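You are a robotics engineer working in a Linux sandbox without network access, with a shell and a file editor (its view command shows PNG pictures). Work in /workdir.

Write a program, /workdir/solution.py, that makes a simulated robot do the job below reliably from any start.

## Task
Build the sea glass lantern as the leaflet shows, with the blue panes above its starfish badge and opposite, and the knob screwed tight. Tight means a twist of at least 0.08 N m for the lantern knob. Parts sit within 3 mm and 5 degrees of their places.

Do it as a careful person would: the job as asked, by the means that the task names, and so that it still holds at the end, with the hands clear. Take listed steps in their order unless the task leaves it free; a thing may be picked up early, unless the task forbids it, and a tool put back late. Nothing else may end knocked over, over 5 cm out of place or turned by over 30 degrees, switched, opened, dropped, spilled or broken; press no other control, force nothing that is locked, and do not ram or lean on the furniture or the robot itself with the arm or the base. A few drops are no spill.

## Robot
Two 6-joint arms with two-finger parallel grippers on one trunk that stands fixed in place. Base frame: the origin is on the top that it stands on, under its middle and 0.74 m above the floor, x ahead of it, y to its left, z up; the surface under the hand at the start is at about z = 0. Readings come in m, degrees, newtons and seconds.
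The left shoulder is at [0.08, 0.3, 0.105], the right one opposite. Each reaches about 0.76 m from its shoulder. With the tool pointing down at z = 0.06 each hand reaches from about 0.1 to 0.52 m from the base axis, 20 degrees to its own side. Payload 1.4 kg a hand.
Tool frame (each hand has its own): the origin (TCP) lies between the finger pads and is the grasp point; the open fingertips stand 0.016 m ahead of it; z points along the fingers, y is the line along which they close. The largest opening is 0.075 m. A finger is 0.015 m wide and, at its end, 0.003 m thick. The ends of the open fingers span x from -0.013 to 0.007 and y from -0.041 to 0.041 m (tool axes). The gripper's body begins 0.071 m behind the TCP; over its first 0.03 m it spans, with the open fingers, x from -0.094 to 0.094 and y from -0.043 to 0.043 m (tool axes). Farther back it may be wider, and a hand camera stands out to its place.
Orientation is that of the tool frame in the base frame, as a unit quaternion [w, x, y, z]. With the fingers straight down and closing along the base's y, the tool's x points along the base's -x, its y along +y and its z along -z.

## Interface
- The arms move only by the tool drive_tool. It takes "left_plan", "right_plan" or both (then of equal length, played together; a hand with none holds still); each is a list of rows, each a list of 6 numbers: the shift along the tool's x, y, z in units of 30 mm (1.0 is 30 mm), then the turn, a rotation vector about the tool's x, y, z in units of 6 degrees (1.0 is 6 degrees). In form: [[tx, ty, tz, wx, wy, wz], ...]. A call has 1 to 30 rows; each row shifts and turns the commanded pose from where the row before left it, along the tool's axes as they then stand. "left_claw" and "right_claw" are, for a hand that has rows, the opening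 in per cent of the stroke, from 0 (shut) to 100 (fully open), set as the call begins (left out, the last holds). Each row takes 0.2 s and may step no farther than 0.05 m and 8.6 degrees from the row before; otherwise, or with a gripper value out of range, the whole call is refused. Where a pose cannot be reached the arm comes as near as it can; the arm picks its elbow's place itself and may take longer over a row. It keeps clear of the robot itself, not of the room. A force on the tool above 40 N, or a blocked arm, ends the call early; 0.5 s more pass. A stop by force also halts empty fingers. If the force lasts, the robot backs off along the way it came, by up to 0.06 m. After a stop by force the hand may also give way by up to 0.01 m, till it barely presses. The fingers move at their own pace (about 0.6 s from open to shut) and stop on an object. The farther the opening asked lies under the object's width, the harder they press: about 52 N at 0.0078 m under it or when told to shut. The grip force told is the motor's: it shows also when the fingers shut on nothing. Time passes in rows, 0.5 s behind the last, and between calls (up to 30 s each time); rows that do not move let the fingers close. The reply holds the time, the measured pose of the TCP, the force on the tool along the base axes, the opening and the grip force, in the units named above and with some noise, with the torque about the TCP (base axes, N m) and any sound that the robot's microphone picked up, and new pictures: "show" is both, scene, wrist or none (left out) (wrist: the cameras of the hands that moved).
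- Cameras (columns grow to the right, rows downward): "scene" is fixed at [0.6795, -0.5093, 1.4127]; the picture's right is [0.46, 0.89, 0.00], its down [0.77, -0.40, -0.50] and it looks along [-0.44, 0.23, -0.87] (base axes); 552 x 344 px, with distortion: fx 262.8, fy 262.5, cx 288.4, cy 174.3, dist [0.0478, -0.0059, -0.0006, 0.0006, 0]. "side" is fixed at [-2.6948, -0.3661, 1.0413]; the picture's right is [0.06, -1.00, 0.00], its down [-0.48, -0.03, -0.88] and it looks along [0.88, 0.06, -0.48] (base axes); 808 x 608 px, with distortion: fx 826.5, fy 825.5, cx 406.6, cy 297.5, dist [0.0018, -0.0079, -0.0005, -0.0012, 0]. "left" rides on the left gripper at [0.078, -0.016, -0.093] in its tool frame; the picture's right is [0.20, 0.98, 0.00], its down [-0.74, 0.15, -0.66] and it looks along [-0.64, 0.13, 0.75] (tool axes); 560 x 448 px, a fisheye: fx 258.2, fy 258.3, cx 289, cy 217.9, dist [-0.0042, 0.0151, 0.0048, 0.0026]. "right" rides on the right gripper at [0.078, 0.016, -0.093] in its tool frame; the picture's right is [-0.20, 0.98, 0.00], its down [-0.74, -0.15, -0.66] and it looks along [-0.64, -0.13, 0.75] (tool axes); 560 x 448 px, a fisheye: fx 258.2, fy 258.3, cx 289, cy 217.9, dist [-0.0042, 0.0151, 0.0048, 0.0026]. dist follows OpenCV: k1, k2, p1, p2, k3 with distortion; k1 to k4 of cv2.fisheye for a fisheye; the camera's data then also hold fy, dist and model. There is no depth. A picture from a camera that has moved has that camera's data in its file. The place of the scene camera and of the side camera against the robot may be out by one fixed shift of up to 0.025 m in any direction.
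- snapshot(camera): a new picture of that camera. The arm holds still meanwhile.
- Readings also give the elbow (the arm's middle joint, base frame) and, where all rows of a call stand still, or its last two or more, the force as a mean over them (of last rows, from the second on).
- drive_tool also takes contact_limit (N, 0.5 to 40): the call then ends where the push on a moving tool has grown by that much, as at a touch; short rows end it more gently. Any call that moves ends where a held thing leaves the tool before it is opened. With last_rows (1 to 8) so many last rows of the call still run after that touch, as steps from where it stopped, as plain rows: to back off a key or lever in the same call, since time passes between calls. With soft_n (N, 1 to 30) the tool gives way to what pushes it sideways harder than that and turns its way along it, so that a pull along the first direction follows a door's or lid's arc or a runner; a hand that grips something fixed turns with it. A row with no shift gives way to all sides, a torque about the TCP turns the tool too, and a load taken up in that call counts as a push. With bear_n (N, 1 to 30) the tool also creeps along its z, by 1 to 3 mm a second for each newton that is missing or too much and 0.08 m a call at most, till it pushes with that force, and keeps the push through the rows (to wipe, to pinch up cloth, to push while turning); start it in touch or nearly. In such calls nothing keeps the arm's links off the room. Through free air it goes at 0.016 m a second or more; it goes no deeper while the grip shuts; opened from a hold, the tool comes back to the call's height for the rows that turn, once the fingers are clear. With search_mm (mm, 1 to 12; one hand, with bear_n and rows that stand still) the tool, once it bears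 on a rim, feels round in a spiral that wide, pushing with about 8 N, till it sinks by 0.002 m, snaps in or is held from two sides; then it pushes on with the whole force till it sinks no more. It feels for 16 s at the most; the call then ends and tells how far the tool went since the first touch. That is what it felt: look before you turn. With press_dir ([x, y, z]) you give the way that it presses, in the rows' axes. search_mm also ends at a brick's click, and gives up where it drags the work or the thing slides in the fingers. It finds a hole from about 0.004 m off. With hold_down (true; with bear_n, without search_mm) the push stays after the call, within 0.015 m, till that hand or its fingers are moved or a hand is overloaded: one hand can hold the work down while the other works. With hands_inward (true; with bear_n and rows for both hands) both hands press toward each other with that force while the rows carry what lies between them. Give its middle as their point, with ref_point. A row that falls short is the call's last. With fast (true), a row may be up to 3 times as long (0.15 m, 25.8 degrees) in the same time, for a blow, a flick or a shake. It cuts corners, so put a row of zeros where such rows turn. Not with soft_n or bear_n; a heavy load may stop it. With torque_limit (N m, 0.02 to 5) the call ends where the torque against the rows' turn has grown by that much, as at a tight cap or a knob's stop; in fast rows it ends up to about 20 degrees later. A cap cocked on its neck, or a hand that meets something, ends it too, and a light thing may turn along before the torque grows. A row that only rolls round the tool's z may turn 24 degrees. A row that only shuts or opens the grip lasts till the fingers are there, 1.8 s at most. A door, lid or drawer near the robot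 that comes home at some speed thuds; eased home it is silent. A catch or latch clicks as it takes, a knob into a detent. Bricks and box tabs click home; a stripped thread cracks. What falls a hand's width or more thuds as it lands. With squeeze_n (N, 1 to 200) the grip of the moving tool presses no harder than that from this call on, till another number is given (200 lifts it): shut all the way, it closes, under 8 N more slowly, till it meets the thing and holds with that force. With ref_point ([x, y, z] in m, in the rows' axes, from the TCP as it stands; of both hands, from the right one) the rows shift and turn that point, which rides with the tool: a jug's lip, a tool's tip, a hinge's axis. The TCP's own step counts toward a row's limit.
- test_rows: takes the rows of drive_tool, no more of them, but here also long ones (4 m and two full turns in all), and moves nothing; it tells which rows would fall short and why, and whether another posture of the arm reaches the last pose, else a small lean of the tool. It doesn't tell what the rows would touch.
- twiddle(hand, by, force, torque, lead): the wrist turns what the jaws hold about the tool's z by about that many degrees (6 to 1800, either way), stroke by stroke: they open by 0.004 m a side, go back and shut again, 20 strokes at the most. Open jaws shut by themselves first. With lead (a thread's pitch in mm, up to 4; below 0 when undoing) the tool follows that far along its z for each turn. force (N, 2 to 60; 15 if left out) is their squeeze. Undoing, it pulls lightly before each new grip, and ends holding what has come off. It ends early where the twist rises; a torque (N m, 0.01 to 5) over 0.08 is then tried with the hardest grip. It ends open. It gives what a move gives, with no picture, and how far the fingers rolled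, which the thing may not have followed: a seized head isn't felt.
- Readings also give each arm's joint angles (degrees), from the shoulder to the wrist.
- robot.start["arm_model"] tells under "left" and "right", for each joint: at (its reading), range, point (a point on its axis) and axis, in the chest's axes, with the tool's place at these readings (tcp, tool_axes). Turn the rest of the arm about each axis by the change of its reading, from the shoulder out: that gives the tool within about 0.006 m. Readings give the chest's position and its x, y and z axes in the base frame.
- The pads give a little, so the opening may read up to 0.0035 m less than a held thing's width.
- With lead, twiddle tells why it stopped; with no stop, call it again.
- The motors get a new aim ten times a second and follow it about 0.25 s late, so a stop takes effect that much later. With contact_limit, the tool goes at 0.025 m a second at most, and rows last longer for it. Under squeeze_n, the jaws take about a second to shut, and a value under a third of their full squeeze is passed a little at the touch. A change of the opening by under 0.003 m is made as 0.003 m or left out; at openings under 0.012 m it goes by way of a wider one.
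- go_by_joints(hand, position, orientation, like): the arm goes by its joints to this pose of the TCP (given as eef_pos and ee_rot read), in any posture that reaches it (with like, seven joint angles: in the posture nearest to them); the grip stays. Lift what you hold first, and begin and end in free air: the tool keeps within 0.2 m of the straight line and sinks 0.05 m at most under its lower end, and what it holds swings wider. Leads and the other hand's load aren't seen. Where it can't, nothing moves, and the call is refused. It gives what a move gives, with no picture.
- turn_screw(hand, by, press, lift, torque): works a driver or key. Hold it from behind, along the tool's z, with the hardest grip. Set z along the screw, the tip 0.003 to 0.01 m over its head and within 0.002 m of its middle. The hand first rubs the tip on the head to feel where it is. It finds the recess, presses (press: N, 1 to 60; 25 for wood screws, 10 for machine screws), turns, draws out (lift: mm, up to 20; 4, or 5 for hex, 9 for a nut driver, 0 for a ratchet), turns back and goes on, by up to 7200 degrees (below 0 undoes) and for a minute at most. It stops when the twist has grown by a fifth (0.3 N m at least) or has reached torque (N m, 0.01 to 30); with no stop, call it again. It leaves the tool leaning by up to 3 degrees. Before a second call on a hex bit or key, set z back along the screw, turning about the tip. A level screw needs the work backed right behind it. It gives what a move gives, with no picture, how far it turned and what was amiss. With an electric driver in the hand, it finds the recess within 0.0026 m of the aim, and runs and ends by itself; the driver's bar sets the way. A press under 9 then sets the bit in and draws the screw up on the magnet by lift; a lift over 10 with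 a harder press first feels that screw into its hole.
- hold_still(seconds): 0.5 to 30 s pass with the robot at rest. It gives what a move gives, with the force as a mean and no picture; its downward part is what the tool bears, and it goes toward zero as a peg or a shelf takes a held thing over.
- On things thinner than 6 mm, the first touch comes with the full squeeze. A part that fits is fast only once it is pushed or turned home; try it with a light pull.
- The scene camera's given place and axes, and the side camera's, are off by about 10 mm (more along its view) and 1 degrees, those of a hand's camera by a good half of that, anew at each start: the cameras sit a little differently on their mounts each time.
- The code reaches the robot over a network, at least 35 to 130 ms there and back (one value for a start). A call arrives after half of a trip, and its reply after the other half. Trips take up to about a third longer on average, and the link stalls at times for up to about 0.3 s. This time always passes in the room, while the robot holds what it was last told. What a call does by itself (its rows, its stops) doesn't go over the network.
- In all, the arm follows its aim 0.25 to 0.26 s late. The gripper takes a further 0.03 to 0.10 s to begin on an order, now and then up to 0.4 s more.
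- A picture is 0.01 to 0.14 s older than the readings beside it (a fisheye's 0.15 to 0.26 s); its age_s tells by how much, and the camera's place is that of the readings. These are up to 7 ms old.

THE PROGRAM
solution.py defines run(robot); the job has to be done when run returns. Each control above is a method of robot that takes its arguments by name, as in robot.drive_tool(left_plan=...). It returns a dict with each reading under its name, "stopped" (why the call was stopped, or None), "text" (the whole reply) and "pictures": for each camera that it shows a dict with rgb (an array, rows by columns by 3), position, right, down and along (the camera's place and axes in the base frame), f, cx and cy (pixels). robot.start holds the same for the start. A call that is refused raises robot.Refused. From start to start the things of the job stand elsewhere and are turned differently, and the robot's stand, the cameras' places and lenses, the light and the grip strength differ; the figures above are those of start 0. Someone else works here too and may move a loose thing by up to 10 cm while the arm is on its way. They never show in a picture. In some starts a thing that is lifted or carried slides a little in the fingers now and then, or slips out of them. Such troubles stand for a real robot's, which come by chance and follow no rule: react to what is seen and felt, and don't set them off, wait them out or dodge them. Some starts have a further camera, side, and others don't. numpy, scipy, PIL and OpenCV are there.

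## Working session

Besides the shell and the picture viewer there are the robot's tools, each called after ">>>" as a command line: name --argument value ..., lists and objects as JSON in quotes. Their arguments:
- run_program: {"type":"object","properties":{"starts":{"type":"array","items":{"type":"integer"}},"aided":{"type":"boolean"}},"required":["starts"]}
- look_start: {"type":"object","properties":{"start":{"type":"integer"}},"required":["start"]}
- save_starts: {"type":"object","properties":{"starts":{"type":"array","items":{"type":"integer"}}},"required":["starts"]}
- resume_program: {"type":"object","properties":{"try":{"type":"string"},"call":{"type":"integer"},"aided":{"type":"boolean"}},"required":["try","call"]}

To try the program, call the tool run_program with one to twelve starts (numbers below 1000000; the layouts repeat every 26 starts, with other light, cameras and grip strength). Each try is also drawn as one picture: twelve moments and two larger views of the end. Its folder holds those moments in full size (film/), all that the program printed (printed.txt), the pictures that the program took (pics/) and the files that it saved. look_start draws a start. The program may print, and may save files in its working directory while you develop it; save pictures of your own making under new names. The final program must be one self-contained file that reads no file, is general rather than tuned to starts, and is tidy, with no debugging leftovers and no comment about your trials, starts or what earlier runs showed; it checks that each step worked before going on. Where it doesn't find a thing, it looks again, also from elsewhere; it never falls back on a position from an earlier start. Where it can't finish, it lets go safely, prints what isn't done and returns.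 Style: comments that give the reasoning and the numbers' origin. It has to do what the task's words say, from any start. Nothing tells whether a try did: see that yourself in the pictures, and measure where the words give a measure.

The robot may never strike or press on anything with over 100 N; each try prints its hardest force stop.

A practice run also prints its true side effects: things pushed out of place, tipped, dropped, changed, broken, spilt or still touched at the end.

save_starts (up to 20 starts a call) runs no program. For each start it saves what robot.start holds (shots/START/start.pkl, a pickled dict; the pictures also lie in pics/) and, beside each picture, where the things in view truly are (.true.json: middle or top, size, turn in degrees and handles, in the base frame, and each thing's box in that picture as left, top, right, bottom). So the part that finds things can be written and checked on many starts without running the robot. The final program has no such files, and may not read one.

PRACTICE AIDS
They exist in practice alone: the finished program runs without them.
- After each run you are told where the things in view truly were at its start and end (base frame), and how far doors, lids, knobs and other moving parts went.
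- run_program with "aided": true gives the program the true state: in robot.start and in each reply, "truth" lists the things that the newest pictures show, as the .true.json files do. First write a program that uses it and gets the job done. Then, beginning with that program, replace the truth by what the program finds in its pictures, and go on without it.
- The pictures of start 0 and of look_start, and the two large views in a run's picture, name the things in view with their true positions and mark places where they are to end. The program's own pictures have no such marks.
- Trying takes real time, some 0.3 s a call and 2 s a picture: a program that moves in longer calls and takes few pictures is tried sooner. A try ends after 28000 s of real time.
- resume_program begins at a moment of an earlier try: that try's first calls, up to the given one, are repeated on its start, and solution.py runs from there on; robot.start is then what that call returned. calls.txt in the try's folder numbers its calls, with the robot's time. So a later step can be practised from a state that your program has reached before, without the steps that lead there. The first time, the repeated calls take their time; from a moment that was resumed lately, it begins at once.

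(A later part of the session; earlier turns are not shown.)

```bash
cd /workdir && cat src/m_grip.py src/j_plan.py
```

```text
# ----------------------------------------------------------------------------------------------
# Ways to hold each part, places to put it, and the choice among them.
# ----------------------------------------------------------------------------------------------

def grip(tilt, lowest, across=0.0):
    """The hand in a part's axes: closing along y round y = across, leaning by tilt, with the
    fingers' lowest point at a height (mm)."""
    T = spin(180 - tilt, EY)
    tips = apply(T, MM * np.array([(7, 0, 16), (-13, 0, 16)]))
    return shift(-apply(T, (0, 0, 6 * MM))[0], across * MM, lowest * MM - tips[:, 2].min()) @ T


def turning_grips(height, most=150):
    """Grips for a part that is not upright: the fingers' ends close on its axis, at a height."""
    return [(shift(z=height * MM) @ spin(180 - tilt, EY) @ shift(2 * MM, 0, -10 * MM), 1)
            for tilt in range(-most, most + 1, 15)]


class Handling:
    """grips: (hand in the part's axes, cost); `turning` ones serve only to lay it down anew.
    width: of the part between the pads; gap: how much wider they open; squeeze (N); lift: how far
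    it must go straight up to be free; play: how exactly it must meet its seat."""

    def __init__(self, shape, grips, turning, width, gap, squeeze, lift, play):
        balls = hand_probe(round(width) + 4)
        rows = [(T, cost, k < len(grips)) for k, (T, cost) in enumerate(grips + turning)
                if (shape.distance(apply(T, balls[:, :3])) > balls[:, 3] / 2).all()]
        self.grips, self.costs, self.final = map(np.array, zip(*rows))
        self.width, self.open, self.squeeze = width * MM, (width + gap) * MM, squeeze
        self.lift, self.play = lift * MM, play * MM


HOLDER = Handling(holder_shape(), [(grip(tilt, low), abs(tilt) / 10 + (low - 8) / 2)
                                   for tilt in range(-30, 41, 10) for low in (8, 12)],
                  turning_grips(11), width=50, gap=18, squeeze=25, lift=15, play=0.6)
CANDLE = Handling(candle_shape(), [(grip(tilt, 23), abs(tilt) / 10) for tilt in range(-50, 61, 10)],
                  turning_grips(24), width=38, gap=26, squeeze=20, lift=15, play=0.7)
# The arm cannot hold the hand upright at the height of the posts' tops, so it leans.
POST = Handling(post_shape(), [(grip(tilt, low), tilt / 25 + low / 15)
                               for tilt in range(30, 72, 2) for low in (96, 86, 76, 66, 56)]
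                + [(T, 12) for T, _ in turning_grips(75, 60)],
                turning_grips(60, 120), width=18, gap=24, squeeze=200, lift=24, play=0.5)
PANE = Handling(pane_shape("glass"), [(grip(tilt, low), abs(tilt) / 30 + (70 - low) / 30)
                                      for tilt in range(-50, 66, 5) for low in (70, 60, 50, 40)],
                [], width=4, gap=18, squeeze=40, lift=22, play=0.7)
FRAME = Handling(frame_shape(), [(grip(tilt, 1.5, PITCH * side), abs(tilt) / 15)
                                 for tilt in range(-30, 46, 5) for side in (-1, 1)],
                 [], width=24, gap=20, squeeze=50, lift=15, play=0.7)
ROOF = Handling(roof_shape(), [(grip(tilt, 36), abs(tilt) / 15) for tilt in range(-30, 56, 5)],
                [], width=35.8, gap=26, squeeze=40, lift=15, play=0.7)
KNOB = Handling(knob_shape(), [(grip(tilt, 9), abs(tilt - 35) / 15) for tilt in range(20, 66, 5)],
                turning_grips(19), width=27.5, gap=26, squeeze=20, lift=15, play=0.6)


class Seat:
    """A part's pose in a frame (a thing; None: the table). In mm above that: entry, where it meets
    what guides it; clear, where it can touch nothing; drop, from where it may be left to fall."""

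    def __init__(self, frame, local, entry=0.0, clear=0.0, drop=0.0):
        self.frame, self.local = frame, local
        self.entry, self.clear, self.drop = entry * MM, max(entry, clear) * MM, drop * MM

    def origin(self):
        return np.eye(4) if self.frame is None else self.frame.pose()

    def pose(self, x=0.0, y=0.0, z=0.0):
        return self.origin() @ shift(x, y, z) @ self.local

    def miss(self, thing, spot=(0, 0, 0)):
        """How far off a spot of a thing is, along the frame's axes."""
        return apply(inv(self.origin()) @ thing.pose(), spot) - apply(self.local, spot)

    def skew(self, thing):
        """By how many degrees a thing is turned out of the seat, as far as that shows."""
        R, period = (inv(self.pose()) @ thing.pose())[:3, :3], thing.shape.period
        return max(angle_between(R[:, 2], EZ), abs(wrap(heading(R[:, 0]), period)) if period else 0)


def turns_of(shape):
    return np.array([spin(a) for a in np.arange(0, 360, shape.period or 15)])


def rate_grips(planner, thing, T, handling, grips, rise, drop=0.0, leeway=0.0):
    """The cost of each (turn, grip) for a part at pose T that also has to be carried `rise`
    straight up from there; and the height, up to `drop`, at which the hand would let go. A grip
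    that is taken already is allowed some leeway (degrees at a limit, mm at an obstacle)."""
    hands = (T @ turns_of(thing.shape)[:, None] @ grips).reshape(-1, 4, 4)
    obstacles = planner.obstacles([thing])
    cost, let_go = np.full(len(hands), np.inf), np.zeros(len(hands))
    # The fingers have to point downward and close about level.
    left = np.flatnonzero((hands[:, 2, 2] < -0.2) & (np.abs(hands[:, 2, 1]) < 0.45))
    top, room, cramped = np.zeros((len(hands), 6)), np.zeros(len(hands)), np.zeros(len(hands))
    if len(left):
        top[left], reached = planner.solve(shift(z=rise) @ hands[left], None, leeway)
        left = left[reached]
        room[left] = planner.clearance(top[left], handling.width, obstacles)
        left = left[room[left] > (1 - leeway) * MM]
    if len(left):       # the open hand should be able to come and go along its fingers
        q, reached = planner.solve(shift(z=drop + 10 * MM) @ hands[left] @ shift(z=-30 * MM), top[left])
        cramped[left] = ~reached | (planner.clearance(q, handling.open, obstacles) < 3 * MM)
    for height in np.arange(0, drop + MM, 10 * MM):
        if not len(left):
            break
        q, reached = planner.solve(shift(z=height) @ hands[left], top[left], leeway)
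        gap = np.min([room[left]] + [planner.clearance(q, opening, obstacles)
                                     for opening in (handling.width, handling.open)], 0)
        spare = np.minimum(planner.spare(q), planner.spare(top[left]))
        # With the elbow bent less than 55 degrees the arm overshoots small steps by millimetres.
        own = 0.06 * np.maximum(10 - spare, 0) ** 2 + 0.06 * np.maximum(11 - gap / MM, 0) ** 2 \
            + 0.008 * np.maximum(55 - top[left, 2], 0) ** 2 + 0.15 * height / MM + 0.002 * np.abs(q[:, 4:] - (90, 0)).sum(1) \
            + 15 * np.abs(hands[left, 2, 1]) + 8 * cramped[left]
        better = reached & (gap > (1 - leeway) * MM) & (own < cost[left])
        cost[left[better]], let_go[left[better]] = own[better], height
        left = left[~(reached & (gap > 4 * MM))]
    return cost.reshape(-1, len(grips)), let_go.reshape(-1, len(grips))


def rate_seat(planner, thing, seat, handling, grips, leeway=0.0):
    return rate_grips(planner, thing, seat.pose(), handling, grips, seat.clear + 4 * MM, seat.drop, leeway)


# ----------------------------------------------------------------------------------------------
# Planning. The arm does not keep clear of the room by itself.
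# ----------------------------------------------------------------------------------------------

def thin(points, cell):
    return points[np.unique(np.floor(points / cell), axis=0, return_index=True)[1]]


@lru_cache(None)
def hand_probe(opening):
    """Balls (x, y, z, radius) in the tool's axes that cover the hand; coarser far from the tips."""
    shape = hand_shape(opening)
    points = np.vstack([shape.corners, shape.points, shape.skin[0]])
    zones = ((-20, 20, 5, 0), (-62.5, -20, 11, 2), (-200, -62.5, 20, 7))
    balls = []
    for low, high, cell, radius in zones:
        own = thin(points[(points[:, 2] >= low * MM) & (points[:, 2] < high * MM)], cell * MM)
        balls.append(np.c_[own, np.full(len(own), radius * MM)])
    camera = [(86, 18, -102, 30), (55, 10, -100, 22), (25, 5, -92, 20)]
    return np.vstack(balls + [np.array(camera) * MM])


class Planner:
    def __init__(self, world, start):
        self.world, self.chain, self.tool = world, world.chain, world.tool
        # Room is left for corrections, and the elbow stays off its stretch (at 14 degrees).
        self.limits = self.chain.limits + (2.5, -2.5)
        self.limits[2, 0] = 24
        self.limits[4] = 15, 165
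        # The mast between the arms has a round foot, and leans back.
        mast = Shape()
        mast.drum((53, 0), (53, 50), (35, 110))
        mast.solid([(x - 0.27 * (z - 100), y, z) for x in (-25, 25) for y in (-25, 25) for z in (100, 700)])
        other = Shape()
        other.block((-115, 115), (-65, 65), (-260, 25))
        # The arm's own foot is a plate with the first motor on it, and the shoulder above that.
        foot = Shape()
        foot.solid([(40 * x, y * wide, z) for x, y in CORNERS for wide, z in ((100, 0), (100, 20), (40, 70))])
        foot.drum((55, 60), (55, 150))
        self.fixed = [(mast.finish(), shift(-0.015)), (other.finish(), reading_pose(start, "left")),
                      (foot.finish(), shift(*self.chain.points[0, :2]))]
        random = np.random.default_rng(0)
        self.resorts = self.solve(np.array([
            self.stance(*random.uniform((-60, 0.18, 0.17, 10, -30), (90, 0.42, 0.33, 60, 30)))
            for _ in range(300)]))
        self.resorts = self.resorts[0][self.resorts[1]]

    def stance(self, azimuth, reach, height, tilt, roll):
        """A tool pose about the arm's first axis, with the fingers leaning outward by tilt."""
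        return shift(*self.chain.points[0, :2]) @ spin(azimuth) @ shift(reach, 0, height) \
            @ spin(180 - tilt, EY) @ spin(roll)

    def solve(self, targets, guess=None, leeway=0.0):
        """The joint readings that put the true tool at each pose, and which poses it reaches."""
        if guess is None:
            guess = np.tile([0.0, 25, 80, 50, 90, 0], (len(targets), 1))
            away = apply(targets, (-0.044, 0, -0.17)) - self.chain.points[0]
            guess[:, 0] = np.arctan2(away[:, 1], away[:, 0]) / DEG
        q, reached = self.chain.solve(targets, guess, self.tool.mount, self.limits + (-8, 8))
        q = q - self.tool.bend(q - self.tool.bend(q))
        return q, reached & (self.spare(q) > -leeway)

    def nearest(self, target, q):
        """The joint readings near q for a pose; at a joint's limit the tool leans instead."""
        low, high = (self.limits + (-2, 2)).T
        weights = np.repeat([1, 0.02], 3)
        for _ in range(3):
            T, J = self.chain.jacobian(q + self.tool.bend(q), self.tool.mount)
            miss = np.r_[target[:3, 3] - T[:3, 3], rotvec(target[:3, :3] @ T[:3, :3].T)]
            q = q + lsq_linear(J * weights[:, None] / MM, miss * weights / MM, (low - q, high - q), "bvls").x
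        return q

    def lever(self, q, spot):
        """Where a spot of the tool is, and how it moves for each degree of the three large joints."""
        T, J = self.chain.jacobian(q + self.tool.bend(q), self.tool.mount)
        return apply(T, spot), J[:3, :3] + np.cross(J[3:, :3].T, T[:3, :3] @ spot).T

    def raised(self, q, spot, height):
        """The joint angles that lift a spot of the tool with the wrist left as it is, by a height
        or as far as the elbow allows."""
        goal = self.lever(q, spot)[0]
        for _ in range(8):
            goal = goal + height / 8 * EZ
            point, J = self.lever(q, spot)
            higher = q + np.r_[np.linalg.solve(J, goal - point), 0, 0, 0]
            if higher[2] < self.limits[2, 0] - 4:
                break
            q = higher
        return q

    def spare(self, q):
        """How far the joints are from their limits, in degrees."""
        return np.minimum(q - self.limits[:, 0], self.limits[:, 1] - q).min(-1)

    def obstacles(self, ignore=()):
        return self.fixed + [(thing.shape, thing.pose()) for thing in self.world.things
                             if thing.parent is not self.world.hand and thing not in ignore]

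    def clearance(self, q, opening, obstacles, load=None):
        """For each row of q, how far the arm stays from the table and the obstacles, up to
        30 mm. The load is a shape with its pose in the hand."""
        T, joints, _ = self.chain.links(q + self.tool.bend(q), self.tool.mount)
        balls = hand_probe(round(opening / MM))
        if load is not None:
            points = apply(load[1], load[0].cloud)
            balls = np.vstack([balls, np.c_[points, np.zeros(len(points))]])
        # The wrist's two motors and the forearm.
        links = [joints[:, 4]] + [joints[:, 3] + s * (joints[:, 2] - joints[:, 3])
                                  for s in np.linspace(0, 1, 6)]
        points = np.concatenate([apply(T, balls[:, :3]), np.stack(links, 1)], 1).astype(np.float32)
        radii = np.r_[balls[:, 3], [0.05] * len(links)].astype(np.float32)
        lows = points[..., 2] - radii
        room = np.minimum(lows.min(1), 30 * MM)
        # The hand may meet its own upper arm, which the robot keeps some 60 mm clear.
        own, upper = points[:, :len(balls)] - joints[:, None, 1], joints[:, 2] - joints[:, 1]
        share = np.clip(own @ upper[..., None] / (upper ** 2).sum(1)[:, None, None], 0, 1)
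        apart = np.linalg.norm(own - share * upper[:, None], axis=2) - balls[:, 3]
        room = np.minimum(room, apart.min(1) - 60 * MM)
        for shape, place in obstacles:
            corners = apply(place, shape.corners)
            rows, columns = np.nonzero(lows < corners[:, 2].max() + 30 * MM)
            own = apply(inv(place).astype(np.float32), points[rows, columns])
            box = np.maximum(shape.low - own, own - shape.high).max(1) - radii[columns]
            near = box < room[rows]
            if near.any():
                gap = np.maximum(shape.distance(own[near]) - radii[columns[near]], box[near])
                np.minimum.at(room, rows[near], gap)
        return room

    def vantages(self, thing, opening, load=None):
        """Two postures from which the camera has a thing's place in sight, from different sides.
        That place lies ahead of the hand, where the fingers hide nothing."""
        middle = apply(thing.pose(), thing.shape.middle)
        back = 70 * MM + thing.shape.radius
        poses = np.array([shift(*middle) @ spin(azimuth) @ spin(180 - tilt, EY) @ shift(-0.02, 0, -far)
                          for azimuth in range(0, 360, 20) for tilt in (0, 15, 30, 45, 60)
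                          for far in (back, back + 0.05)])
        q, reached = self.solve(poses)
        q = q[reached]
        q = q[self.clearance(q, opening, self.obstacles(), load) > 20 * MM]
        if not len(q):
            return []
        eyes = (self.tool.pose_at(q) @ self.world.camera.local)[:, :3, 3]
        points = apply(thing.pose(), thing.shape.cloud[::len(thing.shape.cloud) // 40 + 1])
        others = [(shape, inv(T)) for shape, T in self.obstacles([thing, *self.world.riders(thing)])]
        hidden = [np.any([shape.hides(apply(T, eye), apply(T, points), -2 * MM) for shape, T in others], 0)
                  for eye in eyes]
        rays = middle - eyes
        worth = (1.05 - np.mean(hidden, -1)) / np.linalg.norm(rays, axis=1) * (1 - unit(rays)[:, 2])
        first = worth.argmax()
        apart = np.linalg.norm(unit(rays) - unit(rays[first]), axis=1)
        return [q[first], q[(worth * np.minimum(apart, 0.6)).argmax()]]

    def line(self, a, b, degrees=2.0):
        return np.linspace(a, b, int(np.abs(b - a).max() / degrees) + 2)

    def path(self, start, goal, opening, load=None, margin=15 * MM):
        """Joint angles to go through, along straight lines in joint space; None if none is free.
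        Near its ends a way needs only as much room as the ends have themselves."""
        obstacles = self.obstacles()
        ends = np.array([start, goal])
        tips = self.tool.pose_at(ends)[:, :3, 3]
        at_ends = self.clearance(ends, opening, obstacles, load)

        def free(a, b):
            way = self.line(a, b)
            far = np.linalg.norm(self.tool.pose_at(way)[:, None, :3, 3] - tips, axis=2)
            need = np.minimum((at_ends - 0.5 * MM + 0.1 * far).min(1), margin)
            return all((self.clearance(way[part], opening, obstacles, load) >= need[part]).all()
                       for part in (slice(2, None, 4), slice(None)) if len(way[part]))

        if free(start, goal):
            return [goal]
        # Otherwise by way of poses above the ends, or of the resorts high over the table.
        above = np.array([shift(z=up) @ T @ spin(lean, EY) @ shift(z=-back)
                          for T in self.tool.pose_at(ends) for up in (0.02, 0.05, 0.09, 0.14)
                          for lean in (0, -15, -30) for back in (0, 0.04)])
        above, reached = self.solve(above)
        nodes = np.vstack([above[reached], self.resorts])
        nodes = nodes[self.clearance(nodes, opening, obstacles, load) > 0.6 * margin]
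        nodes = np.vstack([ends, nodes])
        weights = np.array([1, 1, 1, 0.7, 0.6, 0.4])
        lengths = np.linalg.norm((nodes[:, None] - nodes) * weights, axis=2) + 8
        lengths[0, 1] = lengths[1, 0] = 0
        passed = set()
        for _ in range(250):
            before = dijkstra(lengths, indices=0, return_predecessors=True)[1]
            if before[1] < 0:
                break
            route = [1]
            while route[0]:
                route.insert(0, before[route[0]])
            for a, b in zip(route, route[1:]):
                if (a, b) not in passed and not free(nodes[a], nodes[b]):
                    lengths[a, b] = lengths[b, a] = 0
                    break
                passed.add((a, b))
            else:
                return list(nodes[route[1:]])
        return None
```

```bash
cd /workdir && cat src/b_shape.py src/d_parts.py src/g_fit.py
```

```text
# ----------------------------------------------------------------------------------------------
# Shapes: convex solids (for hiding and for collisions) and edges (to be matched in pictures).
# ----------------------------------------------------------------------------------------------

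CORNERS = ((1, 1), (-1, 1), (-1, -1), (1, -1))


class Shape:
    """Built from measures in mm, kept in m. `dark` is the side of an edge known to be darker."""

    def __init__(self, paint="pale", period=90, tilts=(0,), rough=1):
        self.paint = paint              # the colour of the solids added next
        self.period = period            # the turn about z after which it looks the same; 0: round
        self.tilts = tilts              # the turns about x at which it can rest on a table
        self.rough = rough              # how much less exact than usual its measures are
        self.solids = []                # (convex hull, colour)
        self.mantles = []               # round walls, whose outline depends on the view
        self.points, self.tangents, self.dark = (np.zeros((0, 3)) for _ in range(3))
        self.line = np.zeros(0, int)    # which edge each point belongs to
        self.lines = 0
        self.blunt = []                 # the edges that show only where they bound the shape

    def solid(self, corners):
        self.solids.append((ConvexHull(np.array(corners, float) * MM), self.paint))

    def block(self, x, y, z):
        self.solid([(a, b, c) for a in x for b in y for c in z])

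    def drum(self, *rims):
        """A convex round solid through rims given as (radius, z)."""
        a = np.arange(16) * np.pi / 8
        self.solid([(r * np.cos(t), r * np.sin(t), z) for r, z in rims for t in a])

    def tube(self, inner, outer, z):
        for k in range(8):
            a = (k + np.array([0, 0.5, 1])) * np.pi / 4
            wall = [(outer, t) for t in a] + [(inner / np.cos(np.pi / 8), t) for t in a[::2]]
            self.solid([(r * np.cos(t), r * np.sin(t), h) for r, t in wall for h in z])

    def _add(self, points, tangents, dark):
        self.points = np.vstack([self.points, points * MM])
        self.tangents = np.vstack([self.tangents, np.broadcast_to(unit(tangents), points.shape)])
        self.dark = np.vstack([self.dark, np.broadcast_to(dark, points.shape)])
        self.line = np.r_[self.line, np.full(len(points), self.lines)]
        self.lines += 1

    def edge(self, a, b, count, dark=(0, 0, 0)):
        a, b = np.array(a, float), np.array(b, float)
        share = (np.arange(count) + 1.0) / (count + 1)
        self._add(a + share[:, None] * (b - a), b - a, np.array(dark, float))

    def square(self, half, z, count, at=(0, 0), dark=0):
        """The four sides of a level square; dark is +1 for darker inside, -1 for outside."""
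        for k in range(4):
            out, side = rot(EZ * k * np.pi / 2)[:, :2].T
            middle = np.array([*at, z]) + half * out
            self.edge(middle - half * side, middle + half * side, count, -dark * out)

    def rectangle(self, x, y, z):
        for k in (0, 1):
            self.edge((x[0], y[k], z), (x[1], y[k], z), int(x[1] - x[0]) // 12 + 1)
            self.edge((x[k], y[0], z), (x[k], y[1], z), int(y[1] - y[0]) // 12 + 1)

    def uprights(self, half, z, count):
        for x, y in CORNERS:
            self.edge((x * half, y * half, z[0]), (x * half, y * half, z[1]), count)

    def circle(self, radius, z, count, dark=0):
        for a in np.split(np.arange(count) * 2 * np.pi / count, 4):
            out = np.c_[np.cos(a), np.sin(a), 0 * a]
            self._add(radius * out + z * EZ, np.cross(EZ, out), -dark * out)

    def shoulder(self, radius, z, count):
        self.circle(radius, z, count)
        self.blunt += range(self.lines - 4, self.lines)

    def mantle(self, low, high, count):
        """The wall between two rims, each (radius, z)."""
        self.mantles.append((np.array(low) * MM, np.array(high) * MM, count))

    def include(self, other, T):
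        """Adds another shape's solids and straight edges, at pose T."""
        self.solids += [(ConvexHull(apply(T, hull.points)), paint) for hull, paint in other.solids]
        for k in range(other.lines):
            on = other.line == k
            self._add(apply(T, other.points[on]) / MM, other.tangents[on] @ T[:3, :3].T,
                      other.dark[on] @ T[:3, :3].T)

    def finish(self):
        """Packs the solids' planes into arrays, padded with planes that cut nothing."""
        planes = [np.unique(hull.equations.round(7), axis=0) for hull, _ in self.solids]
        self.normals = np.zeros((len(planes), max(map(len, planes)), 3), np.float32)
        self.offsets = np.ones(self.normals.shape[:2], np.float32)
        for k, own in enumerate(planes):
            self.normals[k, :len(own)], self.offsets[k, :len(own)] = own[:, :3], -own[:, 3]
        self.corners = np.vstack([hull.points for hull, _ in self.solids])
        self.low, self.high = self.corners.min(0), self.corners.max(0)
        self.middle = (self.low + self.high) / 2
        self.radius = np.linalg.norm(self.corners - self.middle, axis=1).max()
        self.loose = self.radius < 0.1      # a part, not the base, a board or the leaflet
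        return self

    @cached_property
    def skin(self):
        """Points strewn evenly over the surface, with their normals and colours."""
        triangles = np.vstack([hull.points[hull.simplices] for hull, _ in self.solids])
        normals = np.vstack([hull.equations[:, :3] for hull, _ in self.solids])
        paints = np.concatenate([[list(COLOURS).index(paint)] * hull.nsimplex
                                 for hull, paint in self.solids])
        sides = triangles[:, 1:] - triangles[:, :1]
        area = np.linalg.norm(np.cross(sides[:, 0], sides[:, 1]), axis=1)
        random = np.random.default_rng(0)
        k = random.choice(len(area), 3000, p=area / area.sum())
        points = (random.dirichlet((1, 1, 1), len(k))[:, None] @ triangles[k])[:, 0]
        bare = self.distance(points + 0.2 * MM * normals[k]) > 0
        return points[bare], normals[k][bare], paints[k][bare]

    @cached_property
    def cloud(self):
        """Corners and surface points some 6 mm apart, to be tested against other shapes."""
        points = np.vstack([self.corners, self.points, self.skin[0]])
        return points[np.unique(np.floor(points / (6 * MM)), axis=0, return_index=True)[1]]

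    def resting(self, yaw, tilt):
        """The pose in which it lies on the plane z = 0, with its middle over the origin."""
        T = spin(yaw) @ spin(tilt, EX)
        return shift(*-apply(T, self.middle)[:2], -apply(T, self.corners)[:, 2].min()) @ T

    def edges(self, eye):
        """Points, tangents, dark sides and edge numbers, with the outlines as seen from eye."""
        parts = [(self.points, self.tangents, self.dark, self.line)]
        for k, ((r0, z0), (r1, z1), count) in enumerate(self.mantles):
            # The line of sight grazes a cone where it lies in the cone's tangent plane.
            reach = (r0 + (r1 - r0) * (eye[2] - z0) / (z1 - z0)) / (np.hypot(*eye[:2]) + 1e-9)
            for side in (0, 1) if abs(reach) < 0.9 else ():
                a = np.arctan2(eye[1], eye[0]) + (2 * side - 1) * np.arccos(reach)
                out = np.array([np.cos(a), np.sin(a), 0])
                low, high = r0 * out + z0 * EZ, r1 * out + z1 * EZ
                points = low + np.outer((np.arange(count) + 1.0) / (count + 1), high - low)
                parts.append((points, np.tile(unit(high - low), (count, 1)), points * 0,
                              np.full(count, self.lines + 2 * k + side)))
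        return [np.concatenate(column) for column in zip(*parts)]

    def shows(self, eye, points, line):
        """Which of its own edge points can be made out from eye."""
        behind = points + np.isin(line, self.blunt)[:, None] * 3 * MM * unit(points - eye)
        return ~self.hides(eye, behind, -0.15 * MM)

    def hides(self, eye, points, grow):
        """Which points lie behind or in the shape, grown by `grow`, as seen from eye."""
        rays = points - eye
        share = np.clip(rays @ (self.middle - eye) / (rays * rays).sum(1), 0, 1)
        miss = np.linalg.norm(eye + share[:, None] * rays - self.middle, axis=1)
        near = np.flatnonzero(miss < self.radius + 2 * abs(grow))
        hidden = np.zeros(len(points), bool)
        if len(near):
            room = (self.offsets + grow - self.normals @ eye).astype(np.float32)[..., None]
            slope = self.normals @ rays[near].T.astype(np.float32)
            slope[slope == 0] = 1e-12
            cut = room / slope
            enter = np.maximum(np.where(slope < 0, cut, 0).max(1), 0)
            leave = np.minimum(np.where(slope > 0, cut, 1).min(1), 1)
            hidden[near] = (enter < leave).any(0)
        return hidden

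    def distance(self, points):
        """A lower bound of each point's distance from the shape; below zero inside."""
        gaps = self.normals @ points.T.astype(np.float32) - self.offsets[..., None]
        return gaps.max(1).min(0)


# ----------------------------------------------------------------------------------------------
# The kit's parts and the hand, in mm as measured in close pictures. Each part's origin is the
# middle of its underside.
# ----------------------------------------------------------------------------------------------

STROKE = 75 * MM    # the fingers' largest opening
PITCH = 48          # of the posts, from the lantern's middle
DECK = 32           # the base's top
CAP = 51            # the top of the roof's cap, on which the knob comes to sit
BOARD = 8           # the boards' thickness
SLOTS = (-84, -28, 28, 84)
POST_RACKS = [((75, 114), (-104, 104), 24)]
PANE_RACKS = [((-105, -45), (y - 6, y + 6), 22) for y in SLOTS]
POST_SEATS = [shift(96 * MM, y * MM, BOARD * MM) for y in SLOTS]
PANE_SEATS = [shift(-74.5 * MM, y * MM, BOARD * MM) for y in SLOTS]


def base_shape():
    s = Shape("slate")
    s.block((-75, 75), (-75, 75), (0, 13))
    s.paint = "pale"
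    s.block((-68, 68), (-68, 68), (13, DECK))
    s.paint = "brass"
    s.tube(26, 28.7, (DECK, 38))
    s.square(75, 13, 20)
    s.square(75, 0, 10)
    s.square(68, DECK, 24)
    s.square(68, 13, 14, dark=-1)
    for x, y in CORNERS:
        s.square(9.15, DECK, 4, (x * PITCH, y * PITCH), dark=1)
    s.circle(26, 38, 24)
    s.circle(28.7, 38, 24)
    s.circle(26, DECK, 24, dark=-1)
    s.circle(28.7, DECK, 24, dark=1)
    return s.finish()


def board_shape(racks, load=None, seats=()):
    s = Shape("wood", 360, rough=4)
    s.block((-130, 130), (-120, 120), (0, BOARD))
    s.rectangle((-130, 130), (-120, 120), BOARD)
    s.rectangle((-130, 130), (-120, 120), 0)
    for x, y, top in racks:
        s.block(x, y, (BOARD, top))
        s.rectangle(x, y, top)
    for seat in seats:
        s.include(load, seat)
    return s.finish()


def post_shape():
    s = Shape("cream", 90, (0, 90))
    s.block((-9, 9), (-9, 9), (0, 112.4))
    s.drum((4, 112.4), (4, 116), (1.5, 122.5))
    s.uprights(9, (0, 112.4), 16)
    for k in range(4):
        out, side = rot(EZ * k * np.pi / 2)[:, :2].T
        s.edge(9 * out - 9 * side, 9 * out + 9 * side, 4)
        s.edge(9 * out - 2.2 * side + 18.4 * EZ, 9 * out + 2.2 * side + 18.4 * EZ, 2, dark=EZ)
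        for e in (-1, 1):
            groove = 9 * out + 2.2 * e * side
            s.edge(groove + 18 * EZ, groove + 104 * EZ, 12, dark=-e * side)
            s.edge(9 * out + 4 * e * side + 112.4 * EZ, 9 * (out + e * side) + 112.4 * EZ, 2)
    s.mantle((4, 112.4), (4, 117), 3)
    return s.finish()


def pane_shape(colour):
    s = Shape(colour, 180, (0, 90), rough=2)
    s.block((-42.5, 42.5), (-2, 2), (0, 94))
    for y in (-2, 2):
        for z in (0, 94):
            s.edge((-42.5, y, z), (42.5, y, z), 14)
        for x in (-42.5, 42.5):
            s.edge((x, y, 0), (x, y, 94), 14)
    # The hand's camera sees a held pane edge on, and then only its corners tell where it ends.
    for x, z in ((-42.5, 0), (42.5, 0), (-42.5, 94), (42.5, 94)):
        s.edge((x, -2, z), (x, 2, z), 3)
    return s.finish()


def frame_shape():
    s = Shape()
    for e in (-1, 1):
        s.block((-60, 60), (36 * e, 60 * e), (0, 10))
        s.block((36 * e, 60 * e), (-36, 36), (0, 10))
    for z in (0, 10):
        s.square(60, z, 18)
        s.square(36, z, 12)
    s.uprights(60, (0, 10), 2)
    for x, y in CORNERS:
        s.square(4.6, 10, 2, (x * PITCH, y * PITCH), dark=1)
    return s.finish()


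def roof_shape():
    s = Shape("teal")
    s.solid([(x * r, y * r, z) for x, y in CORNERS for r, z in ((64, 8), (64, 11), (19.1, 31.6))])
    s.block((-35, 35), (-35, 35), (0, 8))
    s.block((-17.9, 17.9), (-17.9, 17.9), (31.6, CAP))
    s.paint = "brass"
    s.drum((2.7, CAP), (2.7, 59.5), (1.5, 61))
    s.square(64, 11, 20)
    s.square(17.9, CAP, 8)
    s.square(17.9, 31.6, 8)
    s.uprights(17.9, (31.6, CAP), 4)
    for x, y in CORNERS:
        s.edge((64 * x, 64 * y, 11), (19.1 * x, 19.1 * y, 31.6), 10)
    s.mantle((2.7, CAP), (2.7, 59.5), 4)
    s.shoulder(1.5, 61, 12)
    return s.finish()


def holder_shape():
    s = Shape("brass", 0, (0, 90, 180))
    s.tube(20.3, 25, (0, 22))
    s.drum((25, 0), (25, 3))
    s.circle(25, 22, 40)
    s.circle(20.3, 22, 32)
    s.circle(25, 0, 32)
    s.circle(20.3, 3, 24)
    s.mantle((25, 0), (25, 22), 6)
    return s.finish()


def candle_shape():
    s = Shape("cream", 0, (0, 90))
    s.drum((19, 0), (19, 41))
    s.paint = "flame"
    s.drum((2, 41), (4, 48), (1, 58))
    s.circle(19, 41, 32)
    s.circle(19, 0, 32)
    s.mantle((19, 0), (19, 41), 10)
    s.shoulder(4, 47.5, 12)
    return s.finish()


def knob_shape():
    s = Shape("brass", 0, (0, 92, 146, 180))
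    collar, body = [(10.85, 0), (10.85, 9.85)], [(13.75, 12), (13.75, 25.4), (5.9, 30.55)]
    s.drum(*collar)
    s.paint = "pale"
    s.drum((11, 9.85), *body)
    s.circle(*collar[0], 32)
    s.circle(11, 9.85, 32, dark=-1)
    for rim in body:
        s.shoulder(*rim, 28)
    s.mantle(*collar, 4)
    s.mantle(*body[:2], 5)
    s.mantle(*body[1:], 3)
    return s.finish()


def leaflet_shape(w=210, d=150, h=265):
    """The sheet leans back from its lower edge, on a stand."""
    s = Shape("pale", 360, rough=25)
    s.solid([(x, y, z) for x in (-w, w) for y, z in ((0, 0), (d, h), (193, 0))])
    s.edge((-w, 0, 0), (w, 0, 0), 30)
    s.edge((-w, d, h), (w, d, h), 20)
    for x in (-w, w):
        s.edge((x, 0, 0), (x, d, h), 24)
    return s.finish()


@lru_cache(None)
def hand_shape(opening):
    """Fingers and gripper body in the tool's axes; the opening in mm."""
    s = Shape()
    for side in (-1, 1):
        def at(x, y, z):
            return x, side * (y + opening / 2), z
        tip, kink, knee = at(6.6, 2.85, 15.8), at(6.6, 7.63, -11.2), at(6.6, 23.07, -48.3)
        front, root = at(6.6, -0.73, 15.8), at(6.6, 3.9, -60)
        back, heel = at(-3.75, -0.73, 15.8), at(-48.7, 2.4, -32)
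        waist = [kink, at(6.6, 0.9, -11.2), at(-29.1, 1, -11.2)]
        s.solid([tip, front, back, at(-3.75, 2.85, 15.8)] + waist)
        s.solid(waist + [knee, heel, root, at(6.6, 23, -63), at(-48.7, 20, -63), at(-48.7, 4, -63)])
        s.solid([heel] + [at(x, y, z) for x in (-48.7, -100) for y in (4, 20) for z in (-45, -63)])
        s.edge(tip, kink, 8, dark=-side * EY)
        s.edge(kink, knee, 12, dark=-side * EY)
        s.edge(tip, front, 2, dark=-EZ)
        s.edge(back, heel, 12, dark=EX)
        s.edge(front, root, 14)
    s.block((-100, 7), (-47, 47), (-90, -62))
    s.block((-71, -17), (-27, 27), (-190, -90))
    return s.finish()


# ----------------------------------------------------------------------------------------------
# Fitting a shape's edges to a picture.
# ----------------------------------------------------------------------------------------------

class Outline:
    """The edge points of a shape that a picture shows, with the shape at pose T in the camera's
    axes and `others` (shape, pose) standing in the way."""

    def __init__(self, picture, shape, T, others):
        eye = inv(T)[:3, 3]
        points, tangents, dark, line = shape.edges(eye)
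        X = apply(T, points)
        keep = np.flatnonzero(picture.at(picture.valid, picture.project(X)))
        keep = keep[shape.shows(eye, points[keep], line[keep])]
        for other, place in others:
            if len(keep):
                back = inv(place)
                keep = keep[~other.hides(back[:3, 3], apply(back, X[keep]), 0.4 * MM)]
        pixels = picture.project(X[keep])
        # Pixels per metre along each of the shape's axes.
        slope = np.stack([picture.project(X[keep] + 1e-6 * T[:3, k]) - pixels
                          for k in range(3)], 2) / 1e-6
        along = (slope @ tangents[keep, :, None])[..., 0]
        scale = picture.focal[0] / np.linalg.norm(X[keep], axis=1)
        sideways = np.linalg.norm(along, axis=1) > 0.3 * scale      # not seen end on
        keep, slope, along = keep[sideways], slope[sideways], unit(along[sideways])
        self.points, self.tangents, self.line = points[keep], tangents[keep], line[keep]
        self.pixels, self.normals = pixels[sideways], np.c_[-along[:, 1], along[:, 0]]
        across = (self.normals[:, None] @ slope)[:, 0]
        self.dark = np.sign((across * dark[keep]).sum(1))
        self.slope = np.c_[across, np.cross(self.points, across)]     # pixels per twist
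        # The points of one edge share their errors, so a long edge counts as a few points.
        self.weight = (3 / np.maximum(np.bincount(self.line)[self.line], 3)) ** 0.7
        # Two edges side by side blur into one, which lies at neither's place.
        apart = self.pixels[:, None] - self.pixels
        self.crowded = ((self.line[:, None] != self.line)
                        & (np.abs(self.normals @ self.normals.T) > 0.95)
                        & (np.abs(apart @ self.normals[..., None])[..., 0] < 3)
                        & (np.abs(apart @ along[..., None])[..., 0] < 7)).any(1)
        self.blur = np.hypot(np.where(self.crowded, 1.1, 0.5), 0.2 * MM * scale[sideways])


def align(A, peaks, strength, weight, blur, starts, rounds):
    """Finds the step u, a priori normal with unit spread, that brings the edge points (moved by
    A @ u pixels) onto peaks. All starts are drawn toward their nearest peaks, each round with
    less added blur and fewer starts left."""
    u = starts
    for extra, count in rounds:
        width = np.hypot(blur, extra).astype(np.float32)
        miss = (peaks - (u @ A.T).astype(np.float32)[..., None]) / width[:, None]
        like = strength * np.exp(-0.5 * np.minimum(miss * miss, 50))
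        score = np.log(1 + like.max(2) / 0.1) @ weight - 0.5 * (u * u).sum(1)
        best = np.argsort(-score)[:count]
        like = like[best]
        total = like.sum(2) + 1e-12
        aim = (like * peaks).sum(2) / total
        w = weight * total / (total + 0.1) * np.minimum(total * 3, 1) / width ** 2
        info = (A.T * w[:, None]) @ A
        pull = (w * aim) @ A
        u = np.linalg.solve(info + np.eye(6), pull[..., None])[..., 0]
    return u[0], score[best[0]], w[0], aim[0], total[0]


class Fit:
    """The pose near `expected` (covariance cov) at which the shape's edges match the picture.
    match: the share of edge points found; score: the evidence for this pose."""

    def __init__(self, picture, shape, expected, cov, others):
        values, vectors = np.linalg.eigh(cov)
        root = vectors * np.sqrt(np.maximum(values, 0))
        random = np.random.default_rng(0)
        self.shape, self.pose = shape, expected
        self.match = self.score = self.seen = 0.0
        u, share, last = np.zeros(6), 1.0, False
        while True:
            outline = Outline(picture, shape, self.pose, others)
            if len(outline.pixels) < 6:
                return
            A = outline.slope @ root
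            doubt = share * np.percentile(np.linalg.norm(A, axis=1), 80)        # pixels
            peaks, strength = picture.peaks(outline.pixels, outline.normals, outline.dark,
                                            int(np.clip(3 * doubt + 2, 4, 30)))
            starts = u + share * 1.3 * random.normal(size=(int(min(100 * doubt, 700)) + 1, 6))
            starts[0] = u
            rounds = [(doubt / 2, 40), (doubt / 3, 30), (doubt / 5, 15), (doubt / 8, 8),
                      (doubt / 16, 3), (doubt / 16, 1)]
            u, score, w, aim, found = align(A, peaks + (A @ u).astype(np.float32)[:, None], strength,
                                            outline.weight, outline.blur, starts, rounds)
            self.pose = expected @ from_twist(root @ u)
            if last:
                break
            last = doubt < 4
            share *= 0 if last else 0.3
        self.outline, self.step, self.score = outline, root @ u, score
        self.misses = np.where(found > 0.02, aim - A @ u, np.nan)
        self.seen = outline.weight.sum()
        self.match = np.minimum(found * 3, 1) @ outline.weight / self.seen
        self.info = (outline.slope.T * w) @ outline.slope
        self.pull = (w * aim) @ outline.slope

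    def lever(self):
        """By how many pixels a degree of turn about z shifts the edges, all taken together."""
        return np.sqrt(self.outline.slope[:, 5] ** 2 @ self.outline.weight) * DEG

    def teach(self, belief, gain):
        """Passes the fit on, allowing for faults of the shape, the lens and the linear model."""
        floor = spread(0.12 * self.shape.rough + 0.03 * np.linalg.norm(self.step[:3]) / MM,
                       0.08 * self.shape.rough + 0.03 * np.linalg.norm(self.step[3:]) / DEG)
        soften = np.linalg.inv(np.eye(6) + self.info @ floor)
        belief.learn(gain, soften @ self.info, soften @ self.pull)
```

```bash
cd /workdir && cat src/k_arm.py src/e_belief.py; cat t5.py
```

```text
# ----------------------------------------------------------------------------------------------
# Driving the right arm.
# ----------------------------------------------------------------------------------------------

class Trouble(Exception):
    """A step did not go as it should."""


class Arm:
    """The joints are springs with dry friction. Rows go on from the pose last commanded, so that
    pose is kept track of, and each joint's command is led by what friction and weight take off."""
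    STIFFNESS = np.array([300, 380, 380, 16, 20, 11]) * DEG        # N m per degree (measured)

    def __init__(self, robot, world, planner):
        self.robot, self.world, self.planner = robot, world, planner
        self.chain, self.tool = world.chain, world.tool
        self.aim = self.tool.q.copy()       # the joint angles of the commanded pose
        self.lead = np.zeros(6)             # the part of them that is meant for friction
        self.lag = np.array([0.03, 0.12, 0.04, 0.6, 0.6, 0.6])     # degrees that friction takes
        self.droop = np.zeros(6)            # and that weight adds; both are learnt on the way
        self.reply = robot.start
        self.held, self.grasp = None, 0.0   # the thing in the fingers, and their opening on it

    @property
    def opening(self):
        return self.reply["right_grip_width"]

    @property
    def load(self):
        return self.held and (self.held.shape, self.held.local)

    def take(self, reply):
        self.reply = reply
        self.world.note(reply)

    def send(self, rows, **options):
        try:
            self.take(self.robot.drive_tool(right_plan=np.round(rows, 5).tolist(), **options))
        except self.robot.Refused as refusal:
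            self.relax()
            raise Trouble(f"a move was refused ({refusal})") from None
        debug_call(self, rows, options)
        stopped = self.reply["stopped"]
        # Friction and a light push leave a large joint under 2 degrees off its aim.
        if not stopped and np.abs(self.tool.q - self.aim)[:3].max() > 3.5:
            stopped = "the arm fell short of its aim"
        if stopped:
            self.relax()
            self.take(self.robot.hold_still(seconds=1))     # fingers that lost their load shut
            debug_call(self, [], {"hold": 1})
        if self.held and self.opening < self.grasp / 2:
            thing, self.held = self.held, None
            self.world.lose(thing)
            raise Trouble(f"the {thing.name} slipped out of the fingers")
        if stopped:
            raise Trouble(stopped)

    def anchor(self):
        """Rows are relative, so the pose commanded drifts off the one kept track of, by some 2 mm
        in 50 calls. An absolute order sets it anew."""
        T, like = self.chain.links(self.aim)[0], np.array(self.reply["right_joint angles"])
        like[self.chain.used] = self.aim
        x, y, z, w = Rotation.from_matrix(T[:3, :3]).as_quat()
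        with suppress(self.robot.Refused):
            self.take(self.robot.go_by_joints(hand="right", position=T[:3, 3].tolist(),
                                              orientation=[w, x, y, z], like=like.tolist()))
            debug_call(self, [], {"sync": 1})

    def relax(self):
        """Commands the pose at which the arm stands, so that it presses on nothing."""
        self.aim, self.lead = self.tool.q.copy(), np.zeros(6)
        self.anchor()

    def run(self, aims, rest=0, **options):
        """Commands these joint angles, one for each row, and then stands for some rows."""
        poses = self.chain.links(np.vstack([self.aim, *aims]))[0]
        rows = [to_twist(inv(a) @ b) / np.repeat([30 * MM, 6 * DEG], 3)
                for a, b in zip(poses, poses[1:])] + [np.zeros(6)] * rest
        for first in range(0, len(rows), 30):
            if len(aims):
                self.aim = aims[min(first + 30, len(aims)) - 1]
            last = first + 30 >= len(rows)
            self.send(rows[first:first + 30],
                      **{k: v for k, v in options.items() if last or k != "show"})

    def follow(self, route, pace=35 * MM, rest=1, touching=False, wait=0, **options):
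        """Goes along straight lines in joint space, by this much for each row."""
        aims, at = [self.aim] * (1 + wait), self.tool.q
        for goal in route:
            move, at = goal - at, goal
            self.lead = np.where(np.abs(move) > 0.1, self.lag * np.sign(move),
                                 self.lead.clip(-0.6 * self.lag, 0.6 * self.lag))
            ends = aims[-1], goal + self.lead - self.droop
            way = self.chain.links(np.linspace(*ends, 9))[0]
            steps = np.array([to_twist(inv(a) @ b) for a, b in zip(way, way[1:])])
            count = 8 * max(np.linalg.norm(steps[:, :3], axis=1).max() / pace,
                            np.linalg.norm(steps[:, 3:], axis=1).max() / min(7.5 * DEG, pace / 0.2))
            aims += list(np.linspace(*ends, int(max(count, np.abs(move).max() / 10)) + 2)[1:])
        self.run(aims[1:], rest, **options)
        if not touching:
            miss = (np.abs(move) > 0.5) * (self.tool.q - at).clip(-0.3, 0.3)
            debug_trail(self, move, pace)
            self.droop += 0.25 * miss
            self.lag[3:] = (self.lag - 0.08 * miss * np.sign(move))[3:].clip(0.2, 1)

    def straight(self, goals, step=10 * MM):
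        """The joint angles along straight lines through poses of the tool."""
        start, poses = self.tool.pose(), []
        for goal in np.reshape(goals, (-1, 4, 4)):
            twist = to_twist(inv(start) @ goal)
            count = int(max(np.linalg.norm(twist[:3]) / step, np.linalg.norm(twist[3:]) / (4 * DEG)))
            poses += [blend(start, goal, (k + 1) / (count + 1)) for k in range(count + 1)]
            start = goal
        route = [self.tool.q]
        for T in poses:
            route.append(self.planner.nearest(T, route[-1]))
            miss = to_twist(inv(T) @ self.tool.pose_at(route[-1]))
            if np.linalg.norm(miss[:3]) > 2 * MM or np.linalg.norm(miss[3:]) > 6 * DEG:
                raise Trouble("the arm cannot go straight there")
        return route[1:]

    def slide(self, goals, pace=12 * MM, **options):
        self.follow(self.straight(goals, pace), 1.2 * pace, **options)

    def nudge(self, point, step, rest=3, **options):
        """Shifts a point that rides on the tool with the three large joints alone, which follow
        to 0.5 mm, while friction holds the wrist."""
        q = self.tool.q
        move = np.linalg.solve(self.planner.lever(q, apply(inv(self.tool.pose()), point))[1], step)
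        lead = np.r_[np.where(np.abs(move) > 0.05, self.lag[:3] * np.sign(move), self.lead[:3]), 0, 0, 0]
        goal = np.r_[self.aim[:3] + move + (lead - self.lead)[:3], (q - self.droop)[3:]]
        self.lead = lead
        count = int(np.linalg.norm(step) / (2 * MM)) + 1
        self.run(np.linspace(self.aim, goal, count + 1)[1:], rest, **options)

    def strain(self, q, force):
        """By how many degrees the joints give way when the tool pushes with a force."""
        J = self.chain.jacobian(q + self.tool.bend(q), self.tool.mount)[1]
        return J[:3].T @ force / DEG / self.STIFFNESS

    def travel(self, goal, opening=None, **options):
        """Goes to joint angles by a free way; empty fingers take the opening on the way."""
        self.anchor()
        wide = max(self.opening, opening or 0)
        for margin in (20 * MM, 10 * MM):
            route = self.planner.path(self.tool.q, goal, wide, self.load, margin)
            if route is not None:
                break
        else:
            raise Trouble("no free way")
        if opening is not None:
            options["right_claw"] = self.claw(opening)
        self.follow(route, **options)

    def claw(self, opening):
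        return float(np.clip(100 * opening / STROKE, 0, 100))

    def open(self, opening):
        self.held = None
        self.run([], 2, right_claw=self.claw(opening))

    def shut(self, squeeze):
        self.run([], 6, right_claw=0, squeeze_n=squeeze)

    def look(self, *doubted):
        """Learns from the picture of the last call, or from a new one."""
        if "right" not in (self.reply.get("pictures") or {}):
            self.run([], 2, show="wrist")
        shot = self.world.shot(self.reply)
        self.world.observe(shot, doubted)
        debug_look(self, shot)
        return shot


# ----------------------------------------------------------------------------------------------
# What is believed: one Kalman filter over the arm's faults and the poses of all things.
# ----------------------------------------------------------------------------------------------

def spread(shift_mm, turn_deg):
    """The covariance of a twist, from standard deviations (one, or one for each axis)."""
    sigma = np.r_[np.full(3, MM) * shift_mm, np.full(3, DEG) * turn_deg]
    return np.diag(sigma ** 2)


class Belief:
    def __init__(self):
        self.cov = np.zeros((0, 0))
        self.members = []

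    def add(self, member, cov):
        self.members.append(member)
        self.cov = block_diag(self.cov, cov)
        return slice(len(self.cov) - len(cov), len(self.cov))

    def relation(self, frame, thing):
        """The thing's pose in a frame (None: the table's), and how the state bears on it."""
        if frame is None:
            return thing.pose(), thing.gain()
        T = inv(frame.pose()) @ thing.pose()
        return T, thing.gain() - adjoint(inv(T)) @ frame.gain()

    def learn(self, gain, info, pull):
        """Takes in a measurement of gain @ state, given in information form."""
        PH = self.cov @ gain.T
        K = PH @ np.linalg.inv(np.eye(len(info)) + info @ gain @ PH)
        step = K @ pull
        self.cov -= K @ info @ PH.T
        self.cov = (self.cov + self.cov.T) / 2
        for member in self.members:
            member.nudge(step[member.slot])


class Thing:
    """A pose that rides on a parent (None: the table), with a shape."""

    def __init__(self, belief, name, shape, parent=None, local=np.eye(4), cov=np.zeros((6, 6))):
        self.belief, self.name, self.shape = belief, name, shape
        self.parent, self.local = parent, local
        self.slot = belief.add(self, cov)

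    def nudge(self, step):
        self.local = self.local @ from_twist(step)

    def pose(self):
        return self.local if self.parent is None else self.parent.pose() @ self.local

    def gain(self):
        if self.parent is None:
            H = np.zeros((6, len(self.belief.cov)))
        else:
            H = adjoint(inv(self.local)) @ self.parent.gain()
        H[:, self.slot] += np.eye(6)
        return H

    def put(self, parent, local, cov):
        """Forgets where the thing was."""
        self.parent, self.local = parent, local
        self.belief.cov[self.slot, :] = self.belief.cov[:, self.slot] = 0
        self.loosen(cov)

    def loosen(self, cov):
        self.belief.cov[self.slot, self.slot] += cov

    def turn(self, T):
        """Takes other axes for a thing that looks the same in them."""
        self.local, A, P = self.local @ T, adjoint(inv(T)), self.belief.cov
        P[self.slot, :] = A @ P[self.slot, :]
        P[:, self.slot] = P[:, self.slot] @ A.T

    def hand_over(self, parent):
        """Lets the thing ride on another parent from now on."""
        self.local, H = self.belief.relation(parent, self)
        self.parent = parent
        P = self.belief.cov
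        P[self.slot, :] = H @ P
        P[:, self.slot] = P @ H.T

    def confine(self, frame, local, cov):
        """Learns that the thing lies at `local` in a frame, within cov."""
        T, H = self.belief.relation(frame, self)
        info = np.linalg.inv(cov)
        self.belief.learn(H, info, info @ to_twist(inv(T) @ local))
"""offline: plans the whole job on true layouts"""
from feas import *
class K: pass
def setup(s):
    w,pl=tworld(s)
    j=Job.__new__(Job);j.world=w;j.planner=pl;j.kit=k=K();j.random=np.random.default_rng(0)
    j.arm=K();j.arm.planner=pl;j.mover=Mover(w,j.arm)
    by=lambda n:[t for t in w.things if t.name.endswith(n)]
    k.base=by('base')[0];k.holder=by('holder')[0];k.candle=by('candle')[0];k.frame=by('frame')[0];k.roof=by('roof')[0];k.knob=by('knob')[0];k.posts=by('post');k.panes=by('pane')
    k.racks={'post':by('post board')[0],'pane':by('pane board')[0]}
    w.floors=[(k.base,(.068,.068),.032)]+[(b,(.13,.12),.008) for b in k.racks.values()]
    return j
def do(j,thing,h,seat,q0):
    w,pl=j.world,j.planner
    for leg in range(4):
        t0=time.time()
        nv=len(pl.vantages(thing,.04))
        hold,goal=j.choose(thing,h,seat,0);t1=time.time()
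        wa,qa,rb=j.mover.aside(thing.pose()@hold,h.open);ra=len(wa)*.0075
        r=pl.path(q0,qa,h.open,None,.01)
        qb=pl.solve((shift(z=h.lift)@thing.pose()@hold)[None])[0][0]
        thing.parent=w.hand;thing.local=inv(hold)
        cost,let=rate_seat(pl,thing,goal,h,hold[None]);goal.local=goal.local@turns_of(thing.shape)[cost.argmin()]
        qc=j.mover.over(thing,goal,(0,0),.02);up=(pl.tool.pose_at(qc)@inv(hold))[2,3]-goal.pose()[2,3]-goal.clear
        r2=pl.path(qb,qc,h.width,(thing.shape,inv(hold)),.01)
        thing.parent=goal.frame;thing.local=goal.local
        _,q0,rc=j.mover.aside(shift(z=let[cost.argmin(),0])@thing.pose()@hold,h.open)
        print('      vant %d,%d paths'%(nv,len(pl.vantages(thing,.04))),r and len(r),r2 and len(r2),'room %.1f %.1f %.1f up %.0f letgo %.0f t %.1f %.1f'%(ra/MM,rb/MM,rc/MM,up/MM,let[cost.argmin(),0]/MM,t1-t0,time.time()-t1),'!!!'*bool(not r or not r2 or rb<0))
        if goal is seat: return q0
if __name__=='__main__':
  for s in map(int,sys.argv[2:]):
    print('== layout',s)
    j=setup(s);q0=j.world.tool.q
    for thing,h,seat in j.steps():
        try:
            if sys.argv[1]=='all' or any(n in thing.name for n in sys.argv[1].split(',')): q0=do(j,thing,h,seat,q0)
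        except Trouble as e: print('  !!!',e)
        thing.parent=seat.frame;thing.local=seat.local
    j.sweep()
```

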